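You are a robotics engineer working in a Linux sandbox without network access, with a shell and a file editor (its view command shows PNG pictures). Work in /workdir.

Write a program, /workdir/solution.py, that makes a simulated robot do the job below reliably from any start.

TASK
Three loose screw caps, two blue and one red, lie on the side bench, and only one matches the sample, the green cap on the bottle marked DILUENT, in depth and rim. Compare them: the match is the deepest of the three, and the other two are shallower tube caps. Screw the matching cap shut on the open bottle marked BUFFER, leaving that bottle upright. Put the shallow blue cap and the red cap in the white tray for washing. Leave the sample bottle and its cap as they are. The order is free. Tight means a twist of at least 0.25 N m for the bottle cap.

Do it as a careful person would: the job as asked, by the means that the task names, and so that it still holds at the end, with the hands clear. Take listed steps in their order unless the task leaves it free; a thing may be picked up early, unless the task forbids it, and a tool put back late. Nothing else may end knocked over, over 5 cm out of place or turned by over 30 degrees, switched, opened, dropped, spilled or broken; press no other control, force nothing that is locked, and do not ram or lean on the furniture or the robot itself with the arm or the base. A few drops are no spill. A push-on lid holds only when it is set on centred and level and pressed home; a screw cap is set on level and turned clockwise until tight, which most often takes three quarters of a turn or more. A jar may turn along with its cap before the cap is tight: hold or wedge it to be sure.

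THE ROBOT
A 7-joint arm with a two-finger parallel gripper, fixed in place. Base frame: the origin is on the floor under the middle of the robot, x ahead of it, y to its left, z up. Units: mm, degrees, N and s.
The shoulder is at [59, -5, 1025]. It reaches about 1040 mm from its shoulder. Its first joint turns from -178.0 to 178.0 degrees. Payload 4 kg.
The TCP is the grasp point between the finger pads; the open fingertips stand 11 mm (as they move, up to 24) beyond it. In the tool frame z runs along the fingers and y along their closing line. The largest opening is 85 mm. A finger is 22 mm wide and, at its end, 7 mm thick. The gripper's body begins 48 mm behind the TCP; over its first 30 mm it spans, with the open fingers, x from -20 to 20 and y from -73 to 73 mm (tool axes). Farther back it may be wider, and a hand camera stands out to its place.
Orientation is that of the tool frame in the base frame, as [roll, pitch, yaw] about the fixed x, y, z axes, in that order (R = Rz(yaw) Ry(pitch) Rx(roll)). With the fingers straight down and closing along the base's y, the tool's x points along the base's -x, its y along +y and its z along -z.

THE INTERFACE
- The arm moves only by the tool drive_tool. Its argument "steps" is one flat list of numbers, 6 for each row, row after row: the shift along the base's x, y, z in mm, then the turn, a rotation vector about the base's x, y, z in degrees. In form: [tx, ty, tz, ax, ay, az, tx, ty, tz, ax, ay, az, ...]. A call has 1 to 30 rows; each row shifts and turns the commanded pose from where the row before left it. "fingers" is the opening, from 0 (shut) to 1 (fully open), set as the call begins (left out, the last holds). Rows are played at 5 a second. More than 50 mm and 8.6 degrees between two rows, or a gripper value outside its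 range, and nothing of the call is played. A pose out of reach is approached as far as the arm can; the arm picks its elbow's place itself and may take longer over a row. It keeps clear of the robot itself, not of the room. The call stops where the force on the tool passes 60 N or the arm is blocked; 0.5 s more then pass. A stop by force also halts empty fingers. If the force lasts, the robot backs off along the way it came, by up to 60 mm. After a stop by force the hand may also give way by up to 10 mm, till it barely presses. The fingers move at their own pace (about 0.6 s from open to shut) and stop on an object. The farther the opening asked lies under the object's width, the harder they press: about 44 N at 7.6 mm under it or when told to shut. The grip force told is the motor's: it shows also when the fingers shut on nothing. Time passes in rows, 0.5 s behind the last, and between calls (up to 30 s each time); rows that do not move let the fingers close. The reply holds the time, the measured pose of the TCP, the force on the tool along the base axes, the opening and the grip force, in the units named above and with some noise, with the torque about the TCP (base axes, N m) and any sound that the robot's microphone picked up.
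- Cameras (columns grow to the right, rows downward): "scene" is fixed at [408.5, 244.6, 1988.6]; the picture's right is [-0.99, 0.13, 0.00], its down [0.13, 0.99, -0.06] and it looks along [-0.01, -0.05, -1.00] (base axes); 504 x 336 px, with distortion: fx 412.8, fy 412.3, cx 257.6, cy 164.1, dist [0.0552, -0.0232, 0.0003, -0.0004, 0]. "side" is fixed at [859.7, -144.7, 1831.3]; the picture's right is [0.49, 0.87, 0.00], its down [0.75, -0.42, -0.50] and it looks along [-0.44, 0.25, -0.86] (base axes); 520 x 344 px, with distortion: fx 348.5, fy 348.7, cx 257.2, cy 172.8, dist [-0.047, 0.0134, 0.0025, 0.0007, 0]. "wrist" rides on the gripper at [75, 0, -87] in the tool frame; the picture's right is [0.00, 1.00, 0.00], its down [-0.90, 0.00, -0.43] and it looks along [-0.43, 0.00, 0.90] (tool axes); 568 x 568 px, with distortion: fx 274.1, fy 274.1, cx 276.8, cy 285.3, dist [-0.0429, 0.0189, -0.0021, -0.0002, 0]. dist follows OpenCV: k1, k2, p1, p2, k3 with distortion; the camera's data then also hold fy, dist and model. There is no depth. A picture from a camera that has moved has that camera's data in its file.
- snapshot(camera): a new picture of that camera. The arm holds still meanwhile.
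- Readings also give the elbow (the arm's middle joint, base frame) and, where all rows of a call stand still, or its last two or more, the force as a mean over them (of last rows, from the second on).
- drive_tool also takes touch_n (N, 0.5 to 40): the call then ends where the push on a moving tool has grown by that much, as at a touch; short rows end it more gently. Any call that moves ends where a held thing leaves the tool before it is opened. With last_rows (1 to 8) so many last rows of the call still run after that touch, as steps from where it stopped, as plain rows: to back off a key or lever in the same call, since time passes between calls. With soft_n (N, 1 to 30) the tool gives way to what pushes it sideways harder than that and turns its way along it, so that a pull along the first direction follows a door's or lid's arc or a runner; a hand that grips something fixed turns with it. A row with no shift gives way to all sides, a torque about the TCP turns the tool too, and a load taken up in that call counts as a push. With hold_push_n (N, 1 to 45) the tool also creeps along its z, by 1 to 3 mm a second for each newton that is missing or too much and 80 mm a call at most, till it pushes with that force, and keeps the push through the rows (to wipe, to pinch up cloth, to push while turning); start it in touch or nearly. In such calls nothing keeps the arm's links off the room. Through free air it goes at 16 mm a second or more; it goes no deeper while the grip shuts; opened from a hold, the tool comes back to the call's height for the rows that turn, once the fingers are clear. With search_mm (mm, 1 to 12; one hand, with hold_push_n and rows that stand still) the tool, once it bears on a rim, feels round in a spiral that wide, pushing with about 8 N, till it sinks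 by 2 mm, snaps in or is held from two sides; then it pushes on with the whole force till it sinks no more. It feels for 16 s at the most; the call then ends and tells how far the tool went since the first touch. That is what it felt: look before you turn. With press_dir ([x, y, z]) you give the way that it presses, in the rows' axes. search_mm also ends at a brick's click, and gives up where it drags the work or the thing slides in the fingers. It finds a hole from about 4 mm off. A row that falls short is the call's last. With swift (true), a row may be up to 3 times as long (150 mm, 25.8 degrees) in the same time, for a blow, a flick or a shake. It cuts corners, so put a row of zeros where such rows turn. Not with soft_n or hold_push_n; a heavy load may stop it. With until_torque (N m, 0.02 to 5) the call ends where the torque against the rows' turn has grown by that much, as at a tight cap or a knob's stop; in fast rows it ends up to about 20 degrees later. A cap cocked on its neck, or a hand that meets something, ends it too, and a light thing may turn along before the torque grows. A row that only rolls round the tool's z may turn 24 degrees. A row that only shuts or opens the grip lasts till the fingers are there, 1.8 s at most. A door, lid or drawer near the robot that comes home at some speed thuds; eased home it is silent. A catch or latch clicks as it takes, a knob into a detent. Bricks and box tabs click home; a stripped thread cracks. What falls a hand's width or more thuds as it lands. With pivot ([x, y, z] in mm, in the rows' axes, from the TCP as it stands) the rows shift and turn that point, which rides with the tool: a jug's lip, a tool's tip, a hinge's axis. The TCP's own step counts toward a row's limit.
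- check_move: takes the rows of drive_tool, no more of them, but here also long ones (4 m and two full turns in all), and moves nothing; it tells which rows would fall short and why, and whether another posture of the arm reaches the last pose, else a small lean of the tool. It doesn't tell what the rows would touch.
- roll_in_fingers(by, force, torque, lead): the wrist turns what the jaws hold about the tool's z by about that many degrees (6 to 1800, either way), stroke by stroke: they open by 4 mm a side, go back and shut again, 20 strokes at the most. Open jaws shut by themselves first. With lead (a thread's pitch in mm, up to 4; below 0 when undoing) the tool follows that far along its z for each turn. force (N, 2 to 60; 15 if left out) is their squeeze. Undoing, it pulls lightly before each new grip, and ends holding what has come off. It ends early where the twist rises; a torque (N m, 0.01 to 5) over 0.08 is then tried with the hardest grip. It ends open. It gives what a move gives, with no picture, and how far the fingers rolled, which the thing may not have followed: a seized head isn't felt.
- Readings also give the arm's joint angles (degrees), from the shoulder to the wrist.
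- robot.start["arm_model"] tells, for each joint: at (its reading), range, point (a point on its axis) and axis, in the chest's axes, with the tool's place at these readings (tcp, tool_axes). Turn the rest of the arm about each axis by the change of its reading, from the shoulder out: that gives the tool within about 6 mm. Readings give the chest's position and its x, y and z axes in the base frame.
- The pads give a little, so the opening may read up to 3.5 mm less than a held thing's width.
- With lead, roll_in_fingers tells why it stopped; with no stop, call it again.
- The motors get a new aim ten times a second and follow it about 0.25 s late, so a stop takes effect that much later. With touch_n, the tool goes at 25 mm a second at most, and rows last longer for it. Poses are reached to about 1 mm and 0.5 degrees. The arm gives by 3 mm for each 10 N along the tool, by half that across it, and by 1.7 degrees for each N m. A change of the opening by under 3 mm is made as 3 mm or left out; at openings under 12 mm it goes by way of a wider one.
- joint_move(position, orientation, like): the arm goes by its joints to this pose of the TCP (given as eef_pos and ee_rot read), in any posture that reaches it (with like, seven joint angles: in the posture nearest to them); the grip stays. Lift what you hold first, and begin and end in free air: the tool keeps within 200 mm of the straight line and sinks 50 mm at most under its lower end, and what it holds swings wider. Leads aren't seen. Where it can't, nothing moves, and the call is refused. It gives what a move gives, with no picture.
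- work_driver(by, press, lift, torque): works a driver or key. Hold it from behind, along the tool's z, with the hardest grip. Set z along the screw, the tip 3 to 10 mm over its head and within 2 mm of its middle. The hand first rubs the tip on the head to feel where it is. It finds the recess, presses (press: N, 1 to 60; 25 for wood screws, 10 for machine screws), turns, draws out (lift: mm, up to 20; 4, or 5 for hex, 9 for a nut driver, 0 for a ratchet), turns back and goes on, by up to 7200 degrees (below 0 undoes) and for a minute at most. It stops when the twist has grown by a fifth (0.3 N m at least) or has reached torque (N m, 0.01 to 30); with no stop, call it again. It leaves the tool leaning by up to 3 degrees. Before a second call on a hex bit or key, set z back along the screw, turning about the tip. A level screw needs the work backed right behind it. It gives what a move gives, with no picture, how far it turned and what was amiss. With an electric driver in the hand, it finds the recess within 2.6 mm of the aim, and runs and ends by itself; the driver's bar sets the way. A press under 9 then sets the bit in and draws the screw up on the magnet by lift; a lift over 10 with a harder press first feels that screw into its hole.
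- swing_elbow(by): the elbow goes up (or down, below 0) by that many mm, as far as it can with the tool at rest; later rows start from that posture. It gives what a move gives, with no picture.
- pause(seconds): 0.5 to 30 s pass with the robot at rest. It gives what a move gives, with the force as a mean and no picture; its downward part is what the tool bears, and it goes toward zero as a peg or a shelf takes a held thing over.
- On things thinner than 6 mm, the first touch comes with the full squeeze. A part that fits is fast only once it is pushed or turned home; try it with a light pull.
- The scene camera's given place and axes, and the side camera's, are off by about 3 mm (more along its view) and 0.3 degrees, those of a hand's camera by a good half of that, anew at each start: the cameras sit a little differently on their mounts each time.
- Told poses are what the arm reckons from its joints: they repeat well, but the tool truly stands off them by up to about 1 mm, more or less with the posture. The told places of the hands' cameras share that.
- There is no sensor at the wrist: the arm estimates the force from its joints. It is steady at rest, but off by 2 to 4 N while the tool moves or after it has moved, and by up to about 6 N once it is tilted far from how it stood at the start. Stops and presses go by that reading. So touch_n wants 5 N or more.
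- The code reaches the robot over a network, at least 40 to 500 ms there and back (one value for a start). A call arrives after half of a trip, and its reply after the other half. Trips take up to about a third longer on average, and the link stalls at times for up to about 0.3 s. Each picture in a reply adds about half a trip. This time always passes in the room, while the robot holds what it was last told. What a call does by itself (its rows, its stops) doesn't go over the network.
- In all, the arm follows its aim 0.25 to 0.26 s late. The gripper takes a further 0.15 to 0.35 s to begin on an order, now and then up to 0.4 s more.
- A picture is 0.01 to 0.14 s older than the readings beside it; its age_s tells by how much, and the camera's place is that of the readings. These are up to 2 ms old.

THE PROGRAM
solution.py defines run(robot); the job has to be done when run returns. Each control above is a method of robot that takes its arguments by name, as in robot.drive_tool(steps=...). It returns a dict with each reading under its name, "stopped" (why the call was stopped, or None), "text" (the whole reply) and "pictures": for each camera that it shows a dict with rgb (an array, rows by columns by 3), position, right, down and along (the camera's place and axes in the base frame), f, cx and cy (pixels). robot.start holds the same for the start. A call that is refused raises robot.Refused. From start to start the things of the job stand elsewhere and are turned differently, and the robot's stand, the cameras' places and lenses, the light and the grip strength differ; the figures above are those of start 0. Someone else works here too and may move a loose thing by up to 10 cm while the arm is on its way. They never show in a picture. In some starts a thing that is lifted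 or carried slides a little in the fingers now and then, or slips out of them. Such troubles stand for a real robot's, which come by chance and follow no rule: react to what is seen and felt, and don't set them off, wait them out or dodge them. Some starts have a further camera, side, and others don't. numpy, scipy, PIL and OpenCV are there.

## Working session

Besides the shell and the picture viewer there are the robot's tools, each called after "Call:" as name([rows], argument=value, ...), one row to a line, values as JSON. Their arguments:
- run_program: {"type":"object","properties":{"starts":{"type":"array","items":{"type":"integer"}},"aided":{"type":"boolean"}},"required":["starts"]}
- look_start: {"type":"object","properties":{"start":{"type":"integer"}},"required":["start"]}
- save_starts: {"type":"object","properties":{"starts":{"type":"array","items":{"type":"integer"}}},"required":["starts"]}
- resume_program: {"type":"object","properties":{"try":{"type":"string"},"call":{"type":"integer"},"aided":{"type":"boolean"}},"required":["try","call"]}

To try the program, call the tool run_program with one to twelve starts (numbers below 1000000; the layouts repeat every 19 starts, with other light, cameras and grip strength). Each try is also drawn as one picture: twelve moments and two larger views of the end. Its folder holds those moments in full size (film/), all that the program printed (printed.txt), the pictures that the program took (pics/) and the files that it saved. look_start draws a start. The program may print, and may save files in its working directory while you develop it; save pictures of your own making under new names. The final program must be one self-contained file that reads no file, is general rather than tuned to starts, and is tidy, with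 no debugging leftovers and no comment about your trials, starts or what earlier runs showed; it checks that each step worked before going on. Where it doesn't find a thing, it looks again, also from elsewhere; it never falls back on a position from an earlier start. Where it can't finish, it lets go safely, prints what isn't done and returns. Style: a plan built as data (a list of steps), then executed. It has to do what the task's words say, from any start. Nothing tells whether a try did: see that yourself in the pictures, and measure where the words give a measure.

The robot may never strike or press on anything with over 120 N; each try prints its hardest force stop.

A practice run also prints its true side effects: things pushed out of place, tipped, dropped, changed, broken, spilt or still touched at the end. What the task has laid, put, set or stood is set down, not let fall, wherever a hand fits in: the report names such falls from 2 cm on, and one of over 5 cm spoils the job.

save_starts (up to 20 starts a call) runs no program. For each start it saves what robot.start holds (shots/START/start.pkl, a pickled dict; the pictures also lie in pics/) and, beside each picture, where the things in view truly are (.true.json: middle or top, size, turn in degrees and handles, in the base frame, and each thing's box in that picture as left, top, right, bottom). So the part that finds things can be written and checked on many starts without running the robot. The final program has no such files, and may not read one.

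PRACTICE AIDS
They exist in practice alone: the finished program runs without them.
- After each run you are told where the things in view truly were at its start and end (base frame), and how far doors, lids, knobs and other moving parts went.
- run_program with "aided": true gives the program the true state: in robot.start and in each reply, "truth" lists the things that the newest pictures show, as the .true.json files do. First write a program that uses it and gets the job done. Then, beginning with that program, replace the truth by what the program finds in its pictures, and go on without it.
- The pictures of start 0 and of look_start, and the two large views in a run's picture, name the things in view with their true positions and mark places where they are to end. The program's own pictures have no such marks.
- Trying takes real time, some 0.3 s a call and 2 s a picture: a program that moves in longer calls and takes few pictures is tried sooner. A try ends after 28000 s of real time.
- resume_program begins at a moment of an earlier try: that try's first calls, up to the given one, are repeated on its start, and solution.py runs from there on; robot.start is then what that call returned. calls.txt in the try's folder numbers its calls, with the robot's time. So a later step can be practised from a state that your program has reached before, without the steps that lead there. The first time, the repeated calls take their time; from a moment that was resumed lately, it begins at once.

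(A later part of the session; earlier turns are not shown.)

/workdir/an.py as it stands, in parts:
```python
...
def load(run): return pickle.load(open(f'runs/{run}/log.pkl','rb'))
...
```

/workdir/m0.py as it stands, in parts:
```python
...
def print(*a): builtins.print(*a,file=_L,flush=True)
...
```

```bash
cd /workdir && sed -n 420,800p main.py
```

```text
    tinted = np.clip(cv2.GaussianBlur(view.colour(colour) / np.exp(view.light), (0, 0), 1.2) / 0.15, 0, 1)
    slope = cv2.Sobel(cv2.GaussianBlur(np.log(view.rgb + np.float32(20)), (0, 0), 1.0), -1, 0, 1)
    sharp = np.sqrt(np.linalg.norm(slope, axis=2))
    arc = radius * view.rotation.apply([[*unit(angle), 0] for angle in range(-45, 46, 5)])
    edges, aheads = [(-arc, -5), (arc - [0, 0, depth - 0.3], 5)], np.arange(-6, 6.1, 0.25)
    if known_ahead is not None:
        edges, aheads = edges[:1], [known_ahead]
    ahead, up = np.reshape(np.meshgrid(aheads, np.arange(-6, 34, 0.25)), (2, -1, 1, 1))
    middles = [*view.position[:2], top] + ahead * view.rotation.apply([1, 0, 0]) + up * [0, 0, 1]
    score = 1.0
    for edge, inward in edges:
        pixels = view.project(middles + edge).astype(np.float32)
        inside = cv2.remap(tinted, pixels + np.float32([0, inward]), None, cv2.INTER_LINEAR)
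        score *= np.abs((inside * cv2.remap(sharp, pixels, None, cv2.INTER_CUBIC)).mean(1)) ** (1 / len(edges))
    best = np.argmax(score * (1 - (ahead.ravel() / 12) ** 2))
    return (ahead.item(best), up.item(best)) if score[best] > 0.4 else None


def outline_misfit(view, pixels, xy, top, radius, skirt):
    """How far each pixel's ray passes from an upright cylinder that hangs `skirt` below `top`."""
    upper = view.hit(pixels, top)
    along = view.hit(pixels, top - skirt) - upper
    share = np.clip(((xy - upper) * along).sum(1) / np.maximum((along ** 2).sum(1), 1e-9), 0, 1)
    return np.linalg.norm(upper + share[:, None] * along - xy, axis=1) - radius


def centre_of(view, trace, xy, top, radius, skirt=0.0):
    """Fits a round thing of known size to the outline that trace(xy) gives; None if it isn't there."""
    for least in (15, 20, 28):
        pixels = trace(xy)
        if len(pixels) < least:
            return None
        fit = least_squares(lambda at: outline_misfit(view, pixels, at, top, radius, skirt), xy,
                            loss="soft_l1", f_scale=0.4)
        xy = fit.x
    return xy if np.median(np.abs(fit.fun)) < 1.5 else None


def find_tray(views, height, middle, half, cell, angles):
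    """The best fit of the tray's rim, a thin bright rectangle, as (score, xy, angle). In a single
    view the bench may outshine the rim, so there it is only compared with the inner walls."""
    grid = Grid(middle, half, cell)
    total, count = grid.zeros(), grid.zeros()
    for view in views:
        seen = view.plan(view.mask, grid, height).astype(np.float32)
        light = view.plan(view.light, grid, height)
        total += seen * (light - masked_blur(light, seen, 8 / cell))
        count += seen
    mean = cv2.GaussianBlur(total / np.maximum(count, 1), (0, 0), 0.8 / cell)

    def shifted(image, offset):
        return cv2.warpAffine(image, np.column_stack([np.eye(2), -offset / cell]), grid.shape)

    def sides(image, across, length, apart):
        def smear(source, span):
            return cv2.blur(source, tuple(int(n) | 1 for n in across[::-1] * span / cell))

        line = smear(image, 14)
        for outward in (across, -across):
            beside = shifted(line, -4 * outward)
            if len(views) > 1:
                beside = np.maximum(beside, shifted(line, 4 * outward))
            yield shifted(smear(np.tanh((line - beside) / 0.05), length - 20), outward * apart / 2)

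    fits = []
    for angle in angles:
        turn = cv2.getRotationMatrix2D((grid.shape[0] / 2,) * 2, float(angle), 1)
        image = cv2.warpAffine(mean, turn, grid.shape)
        four = np.array([*sides(image, np.array([1, 0]), TRAY_WIDTH, TRAY_LENGTH),
                         *sides(image, np.array([0, 1]), TRAY_LENGTH, TRAY_WIDTH)])
        _, score, _, at = cv2.minMaxLoc((four.mean(0) + four.min(0)) / 2)
        fits.append((score, grid.xy(cv2.invertAffineTransform(turn) @ [*at, 1]), float(angle)))
    return max(fits, key=lambda fit: fit[0])


def find_relief(views, bench, middle, half):
    """Points (x, y, z) above the bench at which the fine detail of the views agrees."""
    grid, heights = Grid(middle, half, 3.0), bench + np.arange(-10, 270, 5.0)
    total, squares, count = np.zeros((3, len(heights), *grid.shape), np.float32)
    for view in views:
        light, valid = view.light, view.valid
        detail = masked_blur(light, valid, 1) - masked_blur(light, valid, 3)
        detail /= np.sqrt(masked_blur(detail ** 2, valid, 4) + 0.012 ** 2)
        valid = cv2.erode(valid, np.ones((7, 7)))
        for level, height in enumerate(heights):
            values = view.plan(detail * valid, grid, height)
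            total[level] += values
            squares[level] += values ** 2
            count[level] += view.plan(valid, grid, height)
    scores = [cv2.blur((t ** 2 - s) / (n * (n - 1) + 3) * (n > 2.5), (5, 5)) for t, s, n in zip(total, squares, count)]
    tops = heights[np.argmax(scores, axis=0)]
    rows, columns = np.nonzero((np.max(scores, axis=0) > 0.25) & (tops > bench + 8))
    return np.column_stack([grid.xy(np.column_stack([columns, rows])), tops[rows, columns]])


# ---------------------------------------------------------------------------------- keeping clear

def disc_points(xy, radius, top):
    offsets = np.mgrid[-radius:radius:3.0, -radius:radius:3.0].reshape(2, -1).T
    offsets = offsets[np.linalg.norm(offsets, axis=1) <= radius]
    return np.column_stack([xy + offsets, np.full(len(offsets), top)])


def crowding(gaps):
    """A cost that grows steeply as points come nearer than 25 mm."""
    return float((np.clip(1 - gaps / 25, 0, 1) ** 4).sum())


def hand_crowding(obstacles, position, yaw, opening):
    """The cost of lowering the upright hand to a position among the obstacles' tops."""
    boxes = [(-11, 11, opening / 2 + 14, -23),      # back, front, half width, height over the TCP
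             (-18, 18, opening / 2 + 30, 18),
             (-20, 20, 73, 60),
             (-55, 98, 20, 85),
             (-40, 40, 40, 95),
             (0, 78, 48, 145)]
    x = (obstacles[:, :2] - position[:2]) @ unit(yaw)
    y = np.abs((obstacles[:, :2] - position[:2]) @ unit(yaw + 90))
    gaps = [np.linalg.norm(np.maximum([np.maximum(back - x, x - front), y - half,
                                       position[2] + height - obstacles[:, 2]], 0), axis=0)
            for back, front, half, height in boxes]
    return crowding(np.min(gaps, axis=0))


def path_crowding(obstacles, start, end):
    """The cost of carrying the bottle low from start to end."""
    offsets, way = obstacles[:, :2] - start, end - start
    share = np.clip(offsets @ way / (way @ way), 0, 1)
    return crowding(np.linalg.norm(offsets - share[:, None] * way, axis=1) - BOTTLE_RADIUS - 5)


# ---------------------------------------------------------------------------------- the job

SET_DOWN = ("bench", "tray", "bottle")


@dataclass(eq=False)
class Cap:
    colour: str
    xy: np.ndarray = None
    top: float = None
    radius: float = TUBE_CAP_RADIUS
    skirt: float = 3.0              # how much of its side is bright enough to show its colour
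    depth: float = TUBE_CAP_DEPTH
    place: str = "unknown"          # or "hand", or one of SET_DOWN


@dataclass
class Tray:
    xy: np.ndarray
    angle: float

    def holds(self, xy):
        along, across = (xy - self.xy) @ unit(self.angle), (xy - self.xy) @ unit(self.angle + 90)
        return abs(along) < TRAY_LENGTH / 2 and abs(across) < TRAY_WIDTH / 2


class Job:
    """What is known of the bench, and the steps that change it."""

    def __init__(self, robot):
        self.robot, self.arm = robot, Arm(robot)
        self.caps = {"red": Cap("red"), "shallow": Cap("blue"), "matching": Cap("blue")}
        self.tray = self.bottle = self.sample = None
        self.bottle_home = None                 # where the bottle stood before it was handled
        self.bench = USUAL_BENCH_HEIGHT         # as the camera sees it
        self.felt_above_seen = 0.0
        self.mount = np.zeros(6)
        self.relief = np.zeros((0, 3))
        self.standing_places = []               # known to be on the bench
        self.held = self.grip_height = self.picked_at = None
        self.sweeps = 0
        self.calibrated = self.compared = self.tight = False

        scene = robot.start["pictures"]["scene"]
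        eye, along = np.array(scene["position"]), np.array(scene["along"])
        self.middle = (eye + along * (self.bench - eye[2]) / along[2])[:2]

    # ------------------------------------------------------------------ getting about

    def felt(self, height):
        """The arm's height for a height over the bench."""
        return self.bench + self.felt_above_seen + height

    def travel(self, xy, spin):
        self.arm.rise_to(self.felt(TRAVEL_HEIGHT))
        self.arm.go([*xy, self.felt(TRAVEL_HEIGHT)], spin)
        self.check_grip()

    def look(self):
        view = View(self.robot.snapshot(camera="wrist")["pictures"]["wrist"], self.arm)
        view.remount(self.mount)
        return view

    def look_from_side(self, xy, spin, aside=50):
        """Looks down on a place with the fingers, and what they hold, out of the way."""
        self.travel(xy - aside * unit(self.arm.bearing(xy) + spin), spin)
        return self.look()

    def obstacles(self, near, leave_out=None):
        """Tops of what stands near a place; the relief knows the furniture, the rest is tracked."""
        discs = [(cap.xy, 18, cap.top) for cap in self.caps.values() if cap.place in ("bench", "tray")]
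        for xy in (self.bottle, self.sample):
            if xy is not None:
                discs += [(xy, BOTTLE_RADIUS, self.bench + SHOULDER_HEIGHT), (xy, 18, self.bench + CAPPED_HEIGHT)]
        points = np.vstack([self.relief] + [disc_points(*disc) for disc in discs
                                            if leave_out is None or distance(disc[0], leave_out) > 5])
        return points[np.linalg.norm(points[:, :2] - near, axis=1) < 300]

    def freest_spin(self, position, opening, sweep=0):
        """The spin at which the hand has most room, also while it turns clockwise by `sweep`."""
        obstacles, bearing = self.obstacles(position[:2], position), self.arm.bearing(position)

        def cost(spin):
            return 0.001 * abs(spin) + max(hand_crowding(obstacles, position, bearing + spin - turn, opening)
                                           for turn in range(0, sweep + 1, 9))

        return min(range(sweep - SPIN_LIMIT, SPIN_LIMIT + 1, 10), key=cost)

    # ------------------------------------------------------------------ finding things

    def sweep(self):
        """Views of the whole bench: looking along it, then outward. No two sweeps running are alike."""
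        arm, views = self.arm, []
        along, spread = ((90, 8.5), (-90, 8.5), (90, 10.5), (-90, 10.5))[self.sweeps % 4]
        stations = [(index - 6.5, along, *((440, 345, 8), (520, 335, 16))[index % 2]) for index in range(14)]
        stations += [(index, 0, 540, 335, 24) for index in np.arange(5, -6, -2)]
        arm.rise_to(self.bench + 335)
        if not self.sweeps:
            arm.untwist([*arm.foot + 440 * unit(arm.bearing(arm.position)), self.bench + 345], along, 8)
        self.sweeps += 1
        for aside, spin, radius, height, lean in stations:
            xy = arm.foot + radius * unit(arm.bearing(self.middle) + spread * aside)
            arm.go([*xy, self.bench + height], spin, lean)
            views.append(self.look())
        return views

    def survey(self):
        """Finds everything anew."""
        views = self.sweep()
        for cap in self.caps.values():
            if cap.place in SET_DOWN:
                xy = spot_near(views, cap) if self.compared else None
                cap.xy, cap.place = (cap.xy, "unknown") if xy is None else (xy, cap.place)
        self.measure_caps(self.find_caps(views, "red") + self.find_caps(views, "blue"), views)
        self.find_vessels(views)
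        for cap in self.caps.values():
            if cap.place in ("bench", "tray") and self.tray:
                cap.place = "tray" if self.tray.holds(cap.xy) else "bench"
        self.map_furniture(views)

    def find_caps(self, views, colour):
        """Places the lost caps of a colour roughly; returns those that were found."""
        caps = [cap for cap in self.caps.values() if cap.colour == colour]
        lost = [cap for cap in caps if cap.place == "unknown"]
        known = [(cap.xy, cap.top - 2) for cap in caps if cap.place in SET_DOWN]
        spots = find_spots(views, colour, DISC, self.bench + np.arange(12, 140, 20), self.middle, 600,
                           len(lost), least_score=0.8, known=known)
        spots = [spot for spot in spots if self.arm.radius(spot[0]) < CAP_REACH]
        order = min(itertools.permutations(lost, len(spots)),
                    key=lambda order: sum(distance(cap.xy, xy) for cap, (xy, _) in zip(order, spots)
                                          if cap.xy is not None))
        for cap, (xy, height) in zip(order, spots):
            cap.xy, cap.top, cap.place = xy, height + 2, "bench"
        return order

    def measure_caps(self, caps, survey_views):
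        """Looks at caps from two opposite sides and fits their places, tops and radii to all the
        views. The first time, the camera's mount is fitted with them."""
        if not caps:
            return
        views = list(survey_views)
        for index, cap in enumerate(caps):
            for spin in ((90, -90), (-90, 90))[index % 2]:
                views.append(self.look_from_side(cap.xy, spin, 50 if self.held or cap.top > self.bench + 60 else 0))
                if spot_near(views[-1:], cap) is None:
                    cap.place = "unknown"
                    raise Trouble(f"a {cap.colour} cap is no longer where it was seen")

        first = np.concatenate([self.mount] + [[*cap.xy, cap.top, cap.radius, cap.skirt] for cap in caps])
        firmness = np.array([0.35, 0.35, 1.5, 3.5, 3.5, 3.5]) * (100 if self.calibrated else 1)

        def misfit(values):
            errors = [(values[:6] - self.mount) * firmness, 0.3 * (values[10::5] - 3)]
            for view, outlines in zip(views, traces):
                view.remount(values)
                for pixels, cap in zip(outlines, values[6:].reshape(-1, 5)):
                    if len(pixels) >= 35:
                        nearness = 250 / np.linalg.norm(view.eye - cap[:3])
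                        errors.append(nearness * outline_misfit(view, pixels, cap[:2], *cap[2:]))
            return np.concatenate(errors)

        fit = first
        for _ in range(2):
            traces = [[cap_outline(view, cap.colour, values[:2], values[2] - 2)
                       for cap, values in zip(caps, fit[6:].reshape(-1, 5))] for view in views]
            fit = least_squares(misfit, fit, loss="soft_l1", f_scale=0.4).x
            misfit(fit)
        self.mount = fit[:6]
        for cap, values in zip(caps, fit[6:].reshape(-1, 5)):
            cap.xy, (cap.top, cap.radius, cap.skirt) = values[:2], values[2:]
            if abs(cap.radius - TUBE_CAP_RADIUS) > 3:
                cap.place = "unknown"
                raise Trouble(f"a {cap.colour} thing is not of a cap's size")
        if not self.calibrated:
            self.bench = min(cap.top for cap in caps) - TUBE_CAP_DEPTH
            self.calibrated = len(caps) == len(self.caps)

    def find_vessels(self, views):
        """Finds the tray, the sample bottle by its green cap and the other by its collar or its cap."""
        height = self.bench + TRAY_HEIGHT
        _, xy, angle = find_tray(views, height, self.middle, 600, 1.5, np.arange(0, 180, 2.0))
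        score, xy, angle = find_tray(views, height, xy, 110, 1.0, angle + np.arange(-3, 3.1, 0.5))
        self.tray = Tray(xy, angle) if score > 0.5 else None

        spots = find_spots(views, "green", DISC, [self.bench + CAPPED_HEIGHT - 4], self.middle, 600)
        self.sample = spots[0][0] if spots else None

        cap = self.caps["matching"]
        if cap.place != "bottle":
            spots = find_spots(views, "blue", RING, [self.bench + COLLAR_HEIGHT], self.middle, 600)
            self.bottle = spots[0][0] if spots else None
            if not spots and cap.place == "bench" and cap.top > self.bench + SHOULDER_HEIGHT:
                cap.top, cap.place = self.bench + CAPPED_HEIGHT, "bottle"
        if cap.place == "bottle":
            self.bottle = cap.xy
        else:
            self.tight = False

    def map_furniture(self, views):
        """Keeps the relief of all that the job doesn't move."""
        movable = [(cap.xy, 28) for cap in self.caps.values() if cap.place in ("bench", "tray")]
        if self.bottle is not None:
            movable.append((self.bottle, BOTTLE_RADIUS + 12))
        self.relief = find_relief(views, self.bench, self.middle, 520)
        for xy, radius in movable:
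            self.relief = self.relief[np.linalg.norm(self.relief[:, :2] - xy, axis=1) > radius]
        self.standing_places += [xy for xy, _ in movable] + ([self.tray.xy] if self.tray else [])

    def sight_cap(self, view, cap):
        """Where a view shows a cap, which has to be near its known place."""
        xy = spot_near([view], cap)
        if xy is not None:
            xy = centre_of(view, lambda at: cap_outline(view, cap.colour, at, cap.top - 2),
                           xy, cap.top, cap.radius, cap.skirt)
        if xy is None:
            raise Trouble(f"a {cap.colour} cap is not where it should be")
        return xy

    def sight_collar(self, view):
        height = self.bench + COLLAR_HEIGHT
        xy = centre_of(view, lambda at: collar_outline(view, at, height), self.bottle, height, COLLAR_RADIUS)
        if xy is None:
            raise Trouble("the open bottle is not where it should be")
        return xy

    def sight_bottle(self):
        """Finds the bottle's axis from two opposite sides, so that the camera's errors cancel."""
        if self.bottle is None:
            raise Trouble("the bottle was not found")
        cap, seen = self.caps["matching"], []
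        for spin in (-90, 90):
            view = self.look_from_side(self.bottle, spin)
            seen.append(self.sight_cap(view, cap) if cap.place == "bottle" else self.sight_collar(view))
        if distance(*seen) > 7:
            raise Trouble("two looks disagree on where the bottle is")
        self.note_bottle(np.mean(seen, axis=0))

    def note_bottle(self, xy):
        self.bottle = xy
        if self.caps["matching"].place == "bottle":
            self.caps["matching"].xy = xy

    def compare_caps(self):
        """The caps stand on one bench, so the deepest is the one with the highest top."""
        if any(cap.place == "unknown" for cap in self.caps.values()):
            raise Trouble("not all three caps were found")
        shallow, deep = sorted((self.caps["shallow"], self.caps["matching"]), key=lambda cap: cap.top)
        if not all(1.8 < deep.top - other.top < 8 for other in (shallow, self.caps["red"])):
            self.calibrated = False
            raise Trouble("the caps' depths are not clear")
```

```bash
cd /workdir && sed -n 800,1140p main.py; cat spy.py
```

```text
            raise Trouble("the caps' depths are not clear")
        deep.depth = BOTTLE_CAP_DEPTH
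        self.caps.update(shallow=shallow, matching=deep)
        self.bench = float(np.mean([cap.top - cap.depth for cap in self.caps.values()]))
        self.compared = True

    # ------------------------------------------------------------------ handling caps

    def check_grip(self):
        """Notes a cap that has left the fingers."""
        if self.held and not 25 < self.arm.opening < 41:
            cap, self.held = self.held, None
            cap.xy, cap.place = self.arm.position[:2], "unknown"
            raise Trouble(f"a {cap.colour} cap is not in the fingers")

    def grasp_pose(self, point, ahead):
        """TCP position and lean that bring the place `ahead` of the TCP on a point, as upright as
        the reach allows, with room to come down on it."""
        for lean in range(45):
            position = point - ahead * self.arm.orientation(point, 0, lean).apply([0, 0, 1])
            if self.arm.bends(position, lean) and self.arm.bends(position + [0, 0, 40], lean):
                return position, lean
        raise Trouble("a thing is out of reach")

    def pick_up(self, cap):
        if cap is self.held:
            return
        if cap.place == "unknown":
            raise Trouble(f"a {cap.colour} cap was not found")
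        arm, support = self.arm, cap.top - cap.depth + self.felt_above_seen

        def pose():
            return self.grasp_pose(np.array([*cap.xy, support + 9]), 18)

        position, lean = pose()
        spin = 0 if lean > 3 else self.freest_spin(position, CAP_OPENING)
        self.travel(cap.xy, spin)
        arm.set_opening(CAP_OPENING)
        for height in (65, 22):
            cap.xy = self.sight_cap(self.look(), cap)
            position = pose()[0]
            arm.go(position + [0, 0, height], spin, lean, within=0.9 if height < 30 else 2.5, guarded=True)
        arm.go(position + [0, 0, 3], spin, lean, guarded=True)

        tips = tip_reach(CAP_OPENING)
        if not arm.feel_down(support + tips - 8) or arm.position[2] > support + tips + 7:
            raise Trouble(f"the fingertips did not find the bench beside a {cap.colour} cap")
        if lean == 0 and abs(cap.top - cap.depth - self.bench) < 2:
            self.felt_above_seen = arm.position[2] - tips - self.bench
        support = arm.position[2] - tips
        arm.go([*position[:2], support + tips + 5.5], spin, lean, within=1.2)
        arm.set_opening(0)
        self.held, cap.place = cap, "hand"
        self.grip_height, self.picked_at = arm.position[2] - support, (arm.position, spin, lean)
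        self.check_grip()
        arm.rise_to(self.felt(TRAVEL_HEIGHT))
        self.check_grip()

    def sight_held(self, view, known_ahead=None):
        """How far the held cap sits ahead of the fingers' middle, and its rim below the TCP."""
        cap = self.held
        radius = BOTTLE_CAP_RADIUS if cap.depth == BOTTLE_CAP_DEPTH else TUBE_CAP_RADIUS
        top = view.position[2] - self.grip_height + cap.depth - self.felt_above_seen
        offset = held_offset(view, cap.colour, top, radius, cap.depth, known_ahead)
        if offset is None:
            raise Trouble(f"a {cap.colour} cap does not sit squarely in the fingers")
        return offset[0], self.grip_height - offset[1]

    def let_go(self, opening, place):
        self.arm.set_opening(opening)
        self.held.place, self.held = place, None

    def put_back(self):
        """Sets a held cap down where it was picked up."""
        if self.held:
            position, spin, lean = self.picked_at
            self.travel(position[:2], spin)
            self.arm.go(position + [0, 0, 12], spin, lean, guarded=True)
            self.arm.feel_down(position[2] - 8)
            self.let_go(CAP_OPENING, "bench")
            self.arm.rise_to(self.felt(TRAVEL_HEIGHT))

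    def tray_slot(self):
        """A free half of the tray and a spin that keeps the fingers across it."""
        others = [cap.xy for cap in self.caps.values() if cap.place == "tray"]
        obstacles, options = self.obstacles(self.tray.xy), []
        obstacles = obstacles[obstacles[:, 2] > self.bench + TRAY_HEIGHT + 8]
        for side, half_turn in itertools.product((-24, 24), (0, 180)):
            xy = self.tray.xy + side * unit(self.tray.angle)
            yaw = self.tray.angle + half_turn
            spin = wrap(yaw - self.arm.bearing(xy))
            if abs(spin) <= SPIN_LIMIT:
                taken = sum(max(0.0, 45 - distance(xy, other)) for other in others)
                room = hand_crowding(obstacles, np.array([*xy, self.bench + 28]), yaw, 43)
                options.append((100 * taken + room + 0.001 * abs(spin), xy, spin))
        return min(options, key=lambda option: option[0])[1:]

    def put_in_tray(self, name):
        arm, cap = self.arm, self.caps[name]
        if self.tray is None:
            raise Trouble("the tray was not found")
        self.pick_up(cap)

        _, spin = self.tray_slot()
        view = self.look_from_side(self.tray.xy, spin)
        score, xy, angle = find_tray([view], self.bench + TRAY_HEIGHT, self.tray.xy, 100, 1.0,
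                                     self.tray.angle + np.arange(-6, 6.1))
        if score < 0.5 or distance(xy, self.tray.xy) > 12:
            raise Trouble("the tray is not where it was")
        self.tray = Tray(xy, angle)

        slot, spin = self.tray_slot()
        ahead, below = self.sight_held(view)
        xy = slot - ahead * unit(arm.bearing(slot) + spin)
        on_floor = self.felt(TRAY_FLOOR) + max(below, tip_reach(arm.opening))
        self.travel(xy, spin)
        arm.go([*xy, on_floor + TRAY_HEIGHT + 12], spin, guarded=True)
        arm.go([*xy, on_floor + 9], spin, guarded=True)
        self.check_grip()
        if not arm.feel_down(on_floor - 12) or arm.position[2] > on_floor + 8:
            raise Trouble("the cap did not come down on the tray's floor")
        self.let_go(arm.opening + 7, "tray")

        cap.xy, cap.top = slot, self.bench + TRAY_FLOOR + cap.depth
        cap.xy = self.sight_cap(self.look_from_side(slot, spin), cap)

    # ------------------------------------------------------------------ the bottle

    def note_home(self):
        if self.bottle_home is None:
            self.bottle_home = self.bottle

    def carry_bottle(self, goal):
        """Carries the bottle by its neck, or its cap, just clear of the bench."""
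        arm, start = self.arm, self.bottle
        neck = self.felt(127)
        lean = max(self.grasp_pose(np.array([*xy, neck]), 17)[1] for xy in (start, goal))

        def pose(xy, ahead=17):
            point = np.array([*xy, neck])
            return point - ahead * arm.orientation(point, 0, lean).apply([0, 0, 1])

        arm.set_opening(60)
        self.travel(pose(start, 60)[:2], 0)
        arm.go(pose(start, 60), 0, lean)
        arm.go(pose(start), 0, lean, within=1.2, guarded=True)
        arm.set_opening(0)
        try:
            if not 22 < arm.opening < 41:
                raise Trouble("the fingers did not close on the bottle's neck")
            arm.go(pose(start) + [0, 0, 10], 0, lean, step=2)
            arm.go(pose(goal) + [0, 0, 10], 0, lean, step=8, guarded=True)
        finally:
            if arm.opening > 20:
                arm.feel_down(pose(goal)[2] - 8)
            arm.set_opening(60)
            arm.rise_to(self.felt(TRAVEL_HEIGHT))
        self.note_bottle(goal)
        self.sight_bottle()

    def fetch_bottle(self):
        """Brings the bottle to free bench within the upright hand's reach."""
        arm = self.arm
        self.put_back()
        self.sight_bottle()
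        obstacles = self.obstacles(self.bottle, self.bottle)
        bench_area = cv2.convexHull(np.float32(self.standing_places))
        goals = [arm.foot + (UPRIGHT_REACH - nearer) * unit(arm.bearing(self.bottle) + aside)
                 for nearer in range(25, 130, 20) for aside in range(-20, 21, 2)]
        goals = [xy for xy in goals if cv2.pointPolygonTest(bench_area, tuple(map(float, xy)), True) > -10]
        if not goals:
            raise Trouble("no place for the bottle is known within reach")

        def cost(xy):
            room = crowding(np.linalg.norm(obstacles[:, :2] - xy, axis=1) - 55)
            return path_crowding(obstacles, self.bottle, xy) + 0.2 * room + 0.02 * distance(xy, self.bottle)

        self.note_home()
        self.carry_bottle(min(goals, key=cost))

    def return_bottle(self):
        self.sight_bottle()
        if distance(self.bottle, self.bottle_home) > 25:
            self.carry_bottle(self.bottle_home)
        self.bottle_home = None

    def reach_bottle(self):
        if self.bottle is None:
            raise Trouble("the bottle was not found")
        if self.arm.radius(self.bottle) > UPRIGHT_REACH:
            self.fetch_bottle()

    def seat_cap(self):
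        """Lowers the held cap over the neck, trying round about while it lands on the rim."""
        arm = self.arm
        view = self.look_from_side(self.bottle, SPIN_LIMIT)
        if distance(self.sight_collar(view), self.bottle) > 3.5:
            self.sight_bottle()
            view = self.look_from_side(self.bottle, SPIN_LIMIT)
        ahead, below = self.sight_held(view)
        yaw = arm.bearing(self.bottle) + SPIN_LIMIT
        aim = self.bottle - ahead * unit(yaw)
        for xy in [aim] + [aim + 2.3 * unit(yaw + turn) for turn in (0, 180, 60, 240, 120, 300)]:
            if below < tip_reach(arm.opening) - FINGER_ROOM:
                raise Trouble("the cap has slid too far up the fingers")
            clear = self.felt(RIM_HEIGHT + 10) + max(below, tip_reach(arm.opening))
            arm.rise_to(clear)
            arm.go([*xy, clear], SPIN_LIMIT, within=0.6, guarded=True)
            touched = arm.feel_down(self.felt(SEAT_HEIGHT - 15) + below)
            self.check_grip()
            below = self.sight_held(self.look(), ahead)[1]
            over_seat = arm.position[2] - below - self.felt(SEAT_HEIGHT)
            if not touched or over_seat < -6:
                raise Trouble("the cap did not meet the bottle's neck")
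            if over_seat < (RIM_HEIGHT - SEAT_HEIGHT) / 2:
                return
        raise Trouble("the cap did not go over the neck")

    def run_down(self, width):
        """Takes a fresh grip on the seated cap and turns it down the thread."""
        arm = self.arm
        arm.go([*self.bottle, self.felt(SEAT_HEIGHT) + self.grip_height], SPIN_LIMIT, within=0.7)
        arm.set_opening(0)
        for _ in range(4):
            if abs(arm.opening - width) > 1.4:
                raise Trouble("the fingers do not hold the cap squarely")
            arm.push(SEAT_FORCE)
            centring = (self.bottle - arm.position[:2]) / 18
            if arm.drive([[*centring, -THREAD_PITCH * 7.7 / 360, 0, 0, -7.7]] * 9):
                break
        arm.push(0)

    def screw_on(self):
        cap = self.caps["matching"]
        self.reach_bottle()
        self.sight_bottle()
        self.pick_up(cap)
        self.seat_cap()
        self.note_home()
        width = self.arm.opening
        self.let_go(CAP_OPENING, "bottle")
        cap.xy, cap.top = self.bottle, self.bench + CAPPED_HEIGHT
        try:
            self.run_down(width)
        finally:
            self.arm.set_opening(FULL_OPENING)
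            self.arm.rise_to(self.felt(TRAVEL_HEIGHT))

    def palm_stroke(self):
        """Twists the cap once under the palm. The push wedges the bottle against the bench, so that
        it turns along only once the cap is tight. Returns the twist, and whether the cap is down."""
        arm, on_cap = self.arm, self.felt(CAPPED_HEIGHT) - PALM_DEPTH
        self.sight_bottle()
        arm.set_opening(FULL_OPENING)
        spin = self.freest_spin(np.array([*self.bottle, on_cap]), FULL_OPENING, sweep=STROKE)
        self.travel(self.bottle, spin)
        idle = arm.twist()
        self.travel(self.bottle, spin)
        arm.go([*self.bottle, on_cap + 16], spin, within=1.0, guarded=True)
        if not arm.feel_down(on_cap - 6) or arm.position[2] > on_cap + 7:
            raise Trouble("the palm did not come down on a seated cap")
        try:
            arm.push(PRESS_FORCE)
            return arm.twist(PRESS_FORCE) - idle, arm.position[2] < on_cap + 2
        finally:
            arm.push(0)
            arm.go([*arm.position[:2], on_cap + 16], step=10)
            arm.rise_to(self.felt(TRAVEL_HEIGHT))

    def tighten(self):
        self.reach_bottle()
        for _ in range(6):
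            twist, down = self.palm_stroke()
            if down and twist >= TIGHT_TWIST:
                print(f"The cap took a twist of about {twist:.2f} N m.")
                self.tight = True
                return
        raise Trouble("the cap does not come down and tight")

    # ------------------------------------------------------------------ recovering

    def recover(self):
        """Frees the hand and looks over the whole bench again."""
        with contextlib.suppress(Trouble):
            self.put_back()
        if not self.held and self.arm.opening < 25:
            self.arm.set_opening(43)
        self.survey()


# ---------------------------------------------------------------------------------- the plan

@dataclass
class Step:
    name: str
    action: Callable
    done: Callable
    ready: Callable = lambda job: job.compared


def placed(name, place):
    return lambda job: job.caps[name].place == place


PLAN = [
    Step("compare the three caps", Job.compare_caps, done=lambda job: job.compared, ready=lambda job: True),
    Step("put the red cap in the tray", lambda job: job.put_in_tray("red"), done=placed("red", "tray")),
    Step("put the shallow blue cap in the tray", lambda job: job.put_in_tray("shallow"), done=placed("shallow", "tray")),
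    Step("screw the matching cap on the bottle", Job.screw_on, done=placed("matching", "bottle")),
    Step("tighten the cap", Job.tighten, done=lambda job: job.tight, ready=placed("matching", "bottle")),
    Step("stand the bottle back in its place", Job.return_bottle, done=lambda job: job.bottle_home is None),
]


def attempt(job, name, action):
    try:
        action(job)
        return True
    except (Trouble, job.robot.Refused) as trouble:
        print(f"Trying to {name}: {trouble}.")
        return False


def look_over(job):
    return any(attempt(job, "look over the bench", Job.recover) for _ in range(3))


def run(robot):
    job = Job(robot)
    look_over(job)
    for _ in range(2):
        for step in PLAN:
            for _ in range(TRIES):
                if step.ready(job) and not step.done(job) and not attempt(job, step.name, step.action):
                    look_over(job)
            attempt(job, "set the cap down", Job.put_back)
        look_over(job)
        undone = [step.name for step in PLAN if not step.done(job)]
        if not undone:
            break
    print("Not done: " + "; ".join(undone) + "." if undone else "Done.")


# ---- development wrapper
import pickle as _pk, sys as _sys, time as _time, traceback as _tb
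_run=run
def run(robot):
    log=[]; jobs=[]
    init=Job.__init__
    def keep(self,r): init(self,r); jobs.append(self)
    Job.__init__=keep
    class Spy:
        start=robot.start; Refused=robot.Refused
        def __getattr__(s,name):
            def call(**k):
                f=_sys._getframe(1); st=[]
                while f and f.f_code.co_name!='run': st.append(f.f_code.co_name); f=f.f_back
                r=getattr(robot,name)(**k); j=jobs[0]
                know=dict(caps={n:(None if c.xy is None else np.round(c.xy,1).tolist(),c.top,c.radius,c.skirt,c.place) for n,c in j.caps.items()},bottle=j.bottle,tray=j.tray and (j.tray.xy,j.tray.angle),bench=j.bench,felt=j.felt_above_seen,mount=j.mount,grip=j.grip_height)
                log.append(dict(name=name,args=k,reply=dict(r),stack=st[::-1],know=know)); return r
            return call
    try: _run(Spy())
    finally: _pk.dump((dict(robot.start),log),open('log.pkl','wb'))
```

```bash
cd /workdir && cat main.py spy.py > solution.py && free -m && ls runs | tail -3
```

```text
               total        used        free      shared  buff/cache   available
Mem:            3984         313        3500          13         396        3670
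Swap:              0           0           0
031_start38
032_start38
033_start38
```

Call:
run_program(starts=[65,68,71,74], aided=true)

```text
start 65: the program ran to its end; ended at 444 s after 223 calls; force stops 0; side effects: none; picture: runs/034_start65/film.png
truly, at the start (base frame, mm): buffer bottle middle [445.0, 270.0, 966.0], turned 5.0 degrees; tall tube cap middle [665.0, 43.0, 906.0], turned -135.0 degrees; reagent reservoir middle [331.0, 366.0, 921.0], turned 141.0 degrees; tall tube cap middle [665.0, 156.0, 906.0], turned -135.0 degrees; diluent bottle middle [815.0, 200.0, 966.0], turned -29.0 degrees; sponge middle [226.0, 509.0, 916.0]; tall tube middle [421.0, 555.0, 959.0], turned -135.0 degrees; tall tube middle [498.0, 477.0, 959.0], turned -135.0 degrees; tall tube stand middle [460.0, 516.0, 925.0], turned -135.0 degrees; bench cleaner bottle middle [304.0, 686.0, 1012.0], turned -65.0 degrees; bottle cap middle [552.0, 184.0, 908.0], turned -135.0 degrees; stirrer plate heat dial middle [621.0, 289.0, 950.0], turned to 270.0 degrees (shut 270.0, open 0.0)
truly, at the end (base frame, mm): buffer bottle middle [449.0, 268.0, 966.0], turned -80.0 degrees; tall tube cap middle [349.0, 350.0, 910.0], turned 1.0 degrees; reagent reservoir middle [331.0, 366.0, 921.0], turned 141.0 degrees; tall tube cap middle [312.0, 380.0, 910.0], turned -38.0 degrees; diluent bottle middle [815.0, 200.0, 966.0], turned -29.0 degrees
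truly, parts that move: stirrer plate heat dial turns from 270 (shut) to 0 (open) degrees: 270 at the start, 270 to 270 on the way, 270 at the end; stirrer plate stir dial turns from 0 (shut) to 180 (open) degrees: 0 at the start, 0 to 0 on the way, 0 at the end; bench cleaner bottle trigger turns from 0 (shut) to 20 (open) degrees: -0 at the start, -0 to -0 on the way, -0 at the end
The cap took a twist of about 0.36 N m.
Done.

start 68: the program ran to its end; ended at 452 s after 245 calls; force stops 0; side effects: none; picture: runs/034_start68/film.png
truly, at the start (base frame, mm): buffer bottle middle [305.0, 296.0, 966.0], turned -56.0 degrees; tall tube cap middle [629.0, 78.0, 906.0], turned -135.0 degrees; reagent reservoir middle [421.0, 352.0, 921.0], turned -31.0 degrees; tall tube cap middle [629.0, 191.0, 906.0], turned -135.0 degrees; diluent bottle middle [876.0, 309.0, 966.0], turned 134.0 degrees; sponge middle [191.0, 545.0, 916.0]; tall tube middle [385.0, 591.0, 959.0], turned -135.0 degrees; bench cleaner bottle middle [269.0, 721.0, 1012.0], turned -65.0 degrees; tall tube middle [463.0, 513.0, 959.0], turned -135.0 degrees; tall tube stand middle [424.0, 552.0, 925.0], turned -135.0 degrees; bench cloth middle [43.0, 718.0, 901.0], its own corners [[38.0, 862.0, 901.0], [-98.0, 719.0, 901.0], [45.0, 581.0, 901.0], [181.0, 724.0, 901.0]], 100% lying open
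truly, at the end (base frame, mm): buffer bottle middle [306.0, 296.0, 966.0], turned -141.0 degrees; tall tube cap middle [402.0, 362.0, 910.0], turned 179.0 degrees; reagent reservoir middle [421.0, 352.0, 921.0], turned -31.0 degrees; tall tube cap middle [442.0, 337.0, 910.0], turned -78.0 degrees; diluent bottle middle [876.0, 309.0, 966.0], turned 134.0 degrees
truly, parts that move: stirrer plate stir dial turns from 0 (shut) to 180 (open) degrees: 0 at the start, 0 to 0 on the way, 0 at the end; stirrer plate heat dial turns from 270 (shut) to 0 (open) degrees: 270 at the start, 270 to 270 on the way, 270 at the end; bench cleaner bottle trigger turns from 0 (shut) to 20 (open) degrees: -0 at the start, -0 to -0 on the way, -0 at the end; lab balance tare button slides from 0 (shut) to 2 (open) mm: -0 at the start, -0 to -0 on the way, -0 at the end
Trying to look over the bench: a move was stopped.
Trying to look over the bench: a move was stopped.
Trying to look over the bench: a move was stopped.
Trying to compare the three caps: not all three caps were found.
Trying to look over the bench: a move was stopped.
Trying to look over the bench: a move was stopped.
Trying to look over the bench: a move was stopped.
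Trying to compare the three caps: not all three caps were found.
The cap took a twist of about 0.36 N m.
Done.

start 71: the program ran to its end; ended at 438 s after 224 calls; force stops 0; side effects: none; picture: runs/034_start71/film.png
truly, at the start (base frame, mm): buffer bottle middle [308.0, 178.0, 966.0], turned -120.0 degrees; tall tube cap middle [523.0, 43.0, 906.0], turned -135.0 degrees; reagent reservoir middle [261.0, 332.0, 921.0], turned 76.0 degrees; tall tube cap middle [523.0, 156.0, 906.0], turned -135.0 degrees; diluent bottle middle [826.0, 234.0, 966.0], turned 179.0 degrees; tall tube middle [357.0, 477.0, 959.0], turned -135.0 degrees; sponge middle [85.0, 509.0, 916.0]; tall tube middle [279.0, 555.0, 959.0], turned -135.0 degrees; tall tube stand middle [318.0, 516.0, 925.0], turned -135.0 degrees; bottle cap middle [410.0, 184.0, 908.0], turned -135.0 degrees; stirrer plate heat dial middle [480.0, 289.0, 950.0], turned to 270.0 degrees (shut 270.0, open 0.0); bench cleaner bottle middle [163.0, 686.0, 1012.0], turned -65.0 degrees; conical flask middle [467.0, 580.0, 972.0], turned -45.0 degrees; stirrer plate stir dial middle [543.0, 225.0, 950.0], turned to 0.0 degrees (shut 0.0, open 180.0)
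truly, at the end (base frame, mm): buffer bottle middle [306.0, 172.0, 966.0], turned 155.0 degrees; tall tube cap middle [256.0, 308.0, 910.0], turned -62.0 degrees; reagent reservoir middle [261.0, 332.0, 921.0], turned 76.0 degrees; tall tube cap middle [268.0, 354.0, 910.0], turned -128.0 degrees; diluent bottle middle [826.0, 234.0, 966.0], turned 179.0 degrees; lab balance tare button middle [892.0, -84.0, 961.0], slid to -0.0 (shut 0.0, open 2.0)
truly, parts that move: stirrer plate heat dial turns from 270 (shut) to 0 (open) degrees: 270 at the start, 270 to 270 on the way, 270 at the end; stirrer plate stir dial turns from 0 (shut) to 180 (open) degrees: 0 at the start, 0 to 0 on the way, 0 at the end; lab balance tare button slides from 0 (shut) to 2 (open) mm: -0 at the start, -0 to -0 on the way, -0 at the end; lab balance side door slides from 0 (shut) to 108 (open) mm: 0 at the start, 0 to 0 on the way, 0 at the end; bench cleaner bottle trigger turns from 0 (shut) to 20 (open) degrees: -0 at the start, -0 to -0 on the way, -0 at the end
The cap took a twist of about 0.38 N m.
Done.

start 74: the program ran to its end; ended at 383 s after 220 calls; force stops 0; side effects: none; picture: runs/034_start74/film.png
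truly, at the start (base frame, mm): buffer bottle middle [284.0, 175.0, 966.0], turned -129.0 degrees; tall tube cap middle [523.0, 43.0, 906.0], turned -135.0 degrees; reagent reservoir middle [201.0, 343.0, 921.0], turned 46.0 degrees; tall tube cap middle [523.0, 156.0, 906.0], turned -135.0 degrees; diluent bottle middle [740.0, 159.0, 966.0], turned 175.0 degrees; bottle cap middle [410.0, 184.0, 908.0], turned -135.0 degrees; stirrer plate stir dial middle [543.0, 225.0, 950.0], turned to 0.0 degrees (shut 0.0, open 180.0)
truly, at the end (base frame, mm): buffer bottle middle [283.0, 175.0, 966.0], turned 147.0 degrees; tall tube cap middle [185.0, 325.0, 910.0], turned -84.0 degrees; reagent reservoir middle [202.0, 343.0, 921.0], turned 46.0 degrees; tall tube cap middle [218.0, 360.0, 910.0], turned -159.0 degrees; diluent bottle middle [740.0, 159.0, 966.0], turned 175.0 degrees; bottle cap middle [740.0, 159.0, 1028.0], turned 175.0 degrees; lab balance tare button middle [892.0, -84.0, 961.0], slid to -0.0 (shut 0.0, open 2.0); stirrer plate stir dial middle [543.0, 225.0, 950.0], turned to 0.0 degrees (shut 0.0, open 180.0); balance pan middle [934.0, 44.0, 993.0], turned -45.0 degrees; lab balance side door middle [1005.0, -29.0, 1092.0], slid to 0.0 (shut 0.0, open 108.0)
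truly, parts that move: stirrer plate stir dial turns from 0 (shut) to 180 (open) degrees: 0 at the start, 0 to 0 on the way, 0 at the end; lab balance tare button slides from 0 (shut) to 2 (open) mm: -0 at the start, -0 to -0 on the way, -0 at the end; stirrer plate heat dial turns from 270 (shut) to 0 (open) degrees: 270 at the start, 270 to 270 on the way, 270 at the end; bench cleaner bottle trigger turns from 0 (shut) to 20 (open) degrees: -0 at the start, -0 to -0 on the way, -0 at the end; lab balance side door slides from 0 (shut) to 108 (open) mm: 0 at the start, 0 to 0 on the way, 0 at the end
The cap took a twist of about 0.48 N m.
Done.
```

```bash
cd /workdir && cat an.py; python3 - <<'E'
import pickle,numpy as np
s,log=pickle.load(open('runs/034_start68/log.pkl','rb'))
print(s['eef_pos'],s['joint angles'])
for i,e in enumerate(log[:50]):
    r=e['reply']
    print(i,e['name'],e['stack'][-2:],np.round(r.get('eef_pos',[0])),np.round(r.get('joint angles',[0])),r.get('stopped'),np.round(r.get('ft_force',[0])))
E
```

```text
import pickle,sys,numpy as np,itertools
def load(run): return pickle.load(open(f'runs/{run}/log.pkl','rb'))
def things(r):
    t=r.get('truth') or []
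    return t.get('things',t) if isinstance(t,dict) else t
def line(i,e):
    r=e['reply']; s='>'.join(x for x in e['stack'] if x not in('attempt','<lambda>','<genexpr>','look_over','call','drive'))[-52:]
    if e['name']=='snapshot':
        T=[t for t in things(r) if t['name'] in('buffer bottle','bottle cap')]
        b=[t for t in T if t['name']=='buffer bottle']; ex=''
        if b and len(T)>1:
            b=b[0]; c=min((t for t in T if t['name']=='bottle cap'),key=lambda t:np.linalg.norm(np.array(t['centre'])-b['centre']))
            ex=f"B{b['centre']} y{b['yaw']} t{b['tilt']} C{c['centre']} t{c['tilt']} rel {(c['yaw']-b['yaw'])%360}"
        return f'{i} {s} {ex}'
    return f"{i} {s} {r['eef_pos']} {r['ee_rot']} F{r['ft_force']} Mz{r['moment'][2]} w{r['grip_width']} {'STOP' if r['stopped'] else ''}"
if __name__=='__main__':
    st,L=load(sys.argv[1])
    if len(sys.argv)==2:
        for k,g in itertools.groupby(enumerate(L),key=lambda x:[s for s in x[1]['stack'] if s not in('attempt','<lambda>','<genexpr>','look_over')][0]):
            g=list(g); print(k,g[0][0],g[-1][0],end='; ')
    else:
        for i in range(int(sys.argv[2]),min(len(L),int(sys.argv[3])+1)):
            if len(sys.argv)<5 or any(w in L[i]['stack'] for w in sys.argv[4:]): print(line(i,L[i]))
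[122.5, 355.2, 1143.7] [77.7, 6.5, -2.4, 81.6, 0.3, 92.0, 99.9]
0 drive_tool ['go', 'drive'] [ 123.  355. 1148.] [ 72.   7. -10.  81.   1.  93.  99.] stopped in row 2: the arm was blocked (arm near the robot's body); the commanded pose is now the measured one [ 2.  2. -1.]
1 drive_tool ['go', 'drive'] [ 123.  356. 1153.] [ 71.   7. -10.  80.   1.  94.  99.] stopped in row 2: the arm was blocked (arm near the robot's body); the commanded pose is now the measured one [ 2.  0. -1.]
2 drive_tool ['go', 'drive'] [ 123.  355. 1158.] [ 71.   7. -10.  79.   1.  94.  99.] stopped in row 2: the arm was blocked (arm near the robot's body); the commanded pose is now the measured one [-1.  0.  1.]
3 drive_tool ['go', 'drive'] [ 123.  356. 1158.] [ 71.   7. -11.  79.   1.  94.  99.] stopped in row 1: the arm was blocked (arm near the robot's body); the commanded pose is now the measured one [-0.  2. -1.]
4 drive_tool ['go', 'drive'] [ 123.  356. 1158.] [ 70.   7. -11.  79.   1.  94.  99.] stopped in row 2: the arm was blocked (arm near the robot's body); the commanded pose is now the measured one [0. 1. 0.]
5 drive_tool ['go', 'drive'] [ 123.  356. 1158.] [ 70.   7. -11.  79.   1.  94.  99.] stopped in row 1: the arm was blocked (arm near the robot's body); the commanded pose is now the measured one [1. 0. 1.]
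6 drive_tool ['go', 'drive'] [ 124.  355. 1236.] [ 65.  10. -19.  62.   3. 109.  97.] None [ 2. -0. -0.]
7 joint_move ['sweep', 'untwist'] [ 137.  433. 1245.] [ 78.  15.  -3.  53.   1. 104.  89.] None [ 1. -1.  0.]
8 drive_tool ['go', 'drive'] [ 440. -223. 1245.] [-67.  30. -83.  52.  38. 112.  65.] None [ 0. -0. -0.]
9 snapshot ['sweep', 'look'] [0] [0] None [0]
10 joint_move ['go', 'untwist'] [ 440. -223. 1245.] [-30.  15.  -0.  53.   0. 104.  90.] None [ 0.  0. -1.]
11 drive_tool ['go', 'drive'] [ 543. -194. 1235.] [-24.  20.  -4.  50.   1.  95.  90.] None [-0.  1. -0.]
12 snapshot ['sweep', 'look'] [0] [0] None [0]
13 drive_tool ['go', 'drive'] [ 487. -100. 1245.] [-18.  14.  -7.  53.   2. 104.  89.] None [-2.  2.  1.]
14 snapshot ['sweep', 'look'] [0] [0] None [0]
15 drive_tool ['go', 'drive'] [ 578.  -43. 1235.] [-10.  20. -10.  50.   4.  95.  87.] None [-2.  2. -2.]
16 snapshot ['sweep', 'look'] [0] [0] None [0]
17 drive_tool ['go', 'drive'] [ 500.   29. 1244.] [ -5.  15. -13.  53.   4. 104.  87.] None [ 0.  1. -1.]
18 snapshot ['sweep', 'look'] [0] [0] None [0]
19 drive_tool ['go', 'drive'] [ 568.  111. 1234.] [  4.  20. -16.  49.   8.  95.  86.] None [-0.  1.  1.]
20 snapshot ['sweep', 'look'] [0] [0] None [0]
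21 drive_tool ['go', 'drive'] [ 472.  154. 1245.] [  8.  16. -20.  53.   6. 104.  86.] None [ 2.  2. -2.]
22 snapshot ['sweep', 'look'] [0] [0] None [0]
23 drive_tool ['go', 'drive'] [ 513.  252. 1235.] [ 17.  21. -22.  49.  10.  95.  85.] None [-0.  0. -1.]
24 snapshot ['sweep', 'look'] [0] [0] None [0]
25 drive_tool ['go', 'drive'] [ 409.  270. 1246.] [ 22.  17. -26.  52.   9. 105.  84.] None [ 2.  3. -1.]
26 snapshot ['sweep', 'look'] [0] [0] None [0]
27 drive_tool ['go', 'drive'] [ 420.  374. 1234.] [ 31.  22. -28.  50.  13.  95.  83.] None [ 1.  2. -1.]
28 snapshot ['sweep', 'look'] [0] [0] None [0]
29 drive_tool ['go', 'drive'] [ 313.  360. 1246.] [ 36.  17. -32.  52.  11. 105.  82.] None [ 1. -1.  0.]
30 snapshot ['sweep', 'look'] [0] [0] None [0]
31 drive_tool ['go', 'drive'] [ 294.  464. 1235.] [ 46.  23. -34.  49.  16.  96.  82.] None [ 1. -0. -1.]
32 snapshot ['sweep', 'look'] [0] [0] None [0]
33 drive_tool ['go', 'drive'] [ 198.  417. 1245.] [ 49.  17. -37.  53.  13. 105.  81.] None [1. 0. 0.]
34 snapshot ['sweep', 'look'] [0] [0] None [0]
35 drive_tool ['go', 'drive'] [ 149.  513. 1236.] [ 60.  23. -39.  48.  18.  97.  80.] None [ 1.  2. -1.]
36 snapshot ['sweep', 'look'] [0] [0] None [0]
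37 drive_tool ['go', 'drive'] [ 268.  498. 1235.] [ 54.  16. -20.  58.   7.  82.  -4.] None [0. 1. 2.]
38 snapshot ['sweep', 'look'] [0] [0] None [0]
39 drive_tool ['go', 'drive'] [ 402.  418. 1235.] [ 42.  16. -14.  58.   6.  82.  -4.] None [ 3. -1. -1.]
40 snapshot ['sweep', 'look'] [0] [0] None [0]
41 drive_tool ['go', 'drive'] [ 512.  296. 1235.] [28. 16. -8. 58.  2. 82. -1.] None [-1.  1. -1.]
42 snapshot ['sweep', 'look'] [0] [0] None [0]
43 drive_tool ['go', 'drive'] [ 577.  154. 1234.] [16. 16. -1. 58.  0. 82. -0.] None [ 1. -0.  0.]
44 snapshot ['sweep', 'look'] [0] [0] None [0]
45 drive_tool ['go', 'drive'] [ 600.   -6. 1235.] [ 3. 15.  6. 59. -2. 82.  1.] None [ 0.  1. -2.]
46 snapshot ['sweep', 'look'] [0] [0] None [0]
47 drive_tool ['go', 'drive'] [ 575. -162. 1236.] [-9. 15. 12. 59. -4. 82.  3.] None [-0.  1. -3.]
48 snapshot ['sweep', 'look'] [0] [0] None [0]
49 drive_tool ['go', 'drive'] [ 626.  190. 1086.] [ 14.  44. -14.  35.  10. 102.  86.] None [-0.  1. -1.]
```

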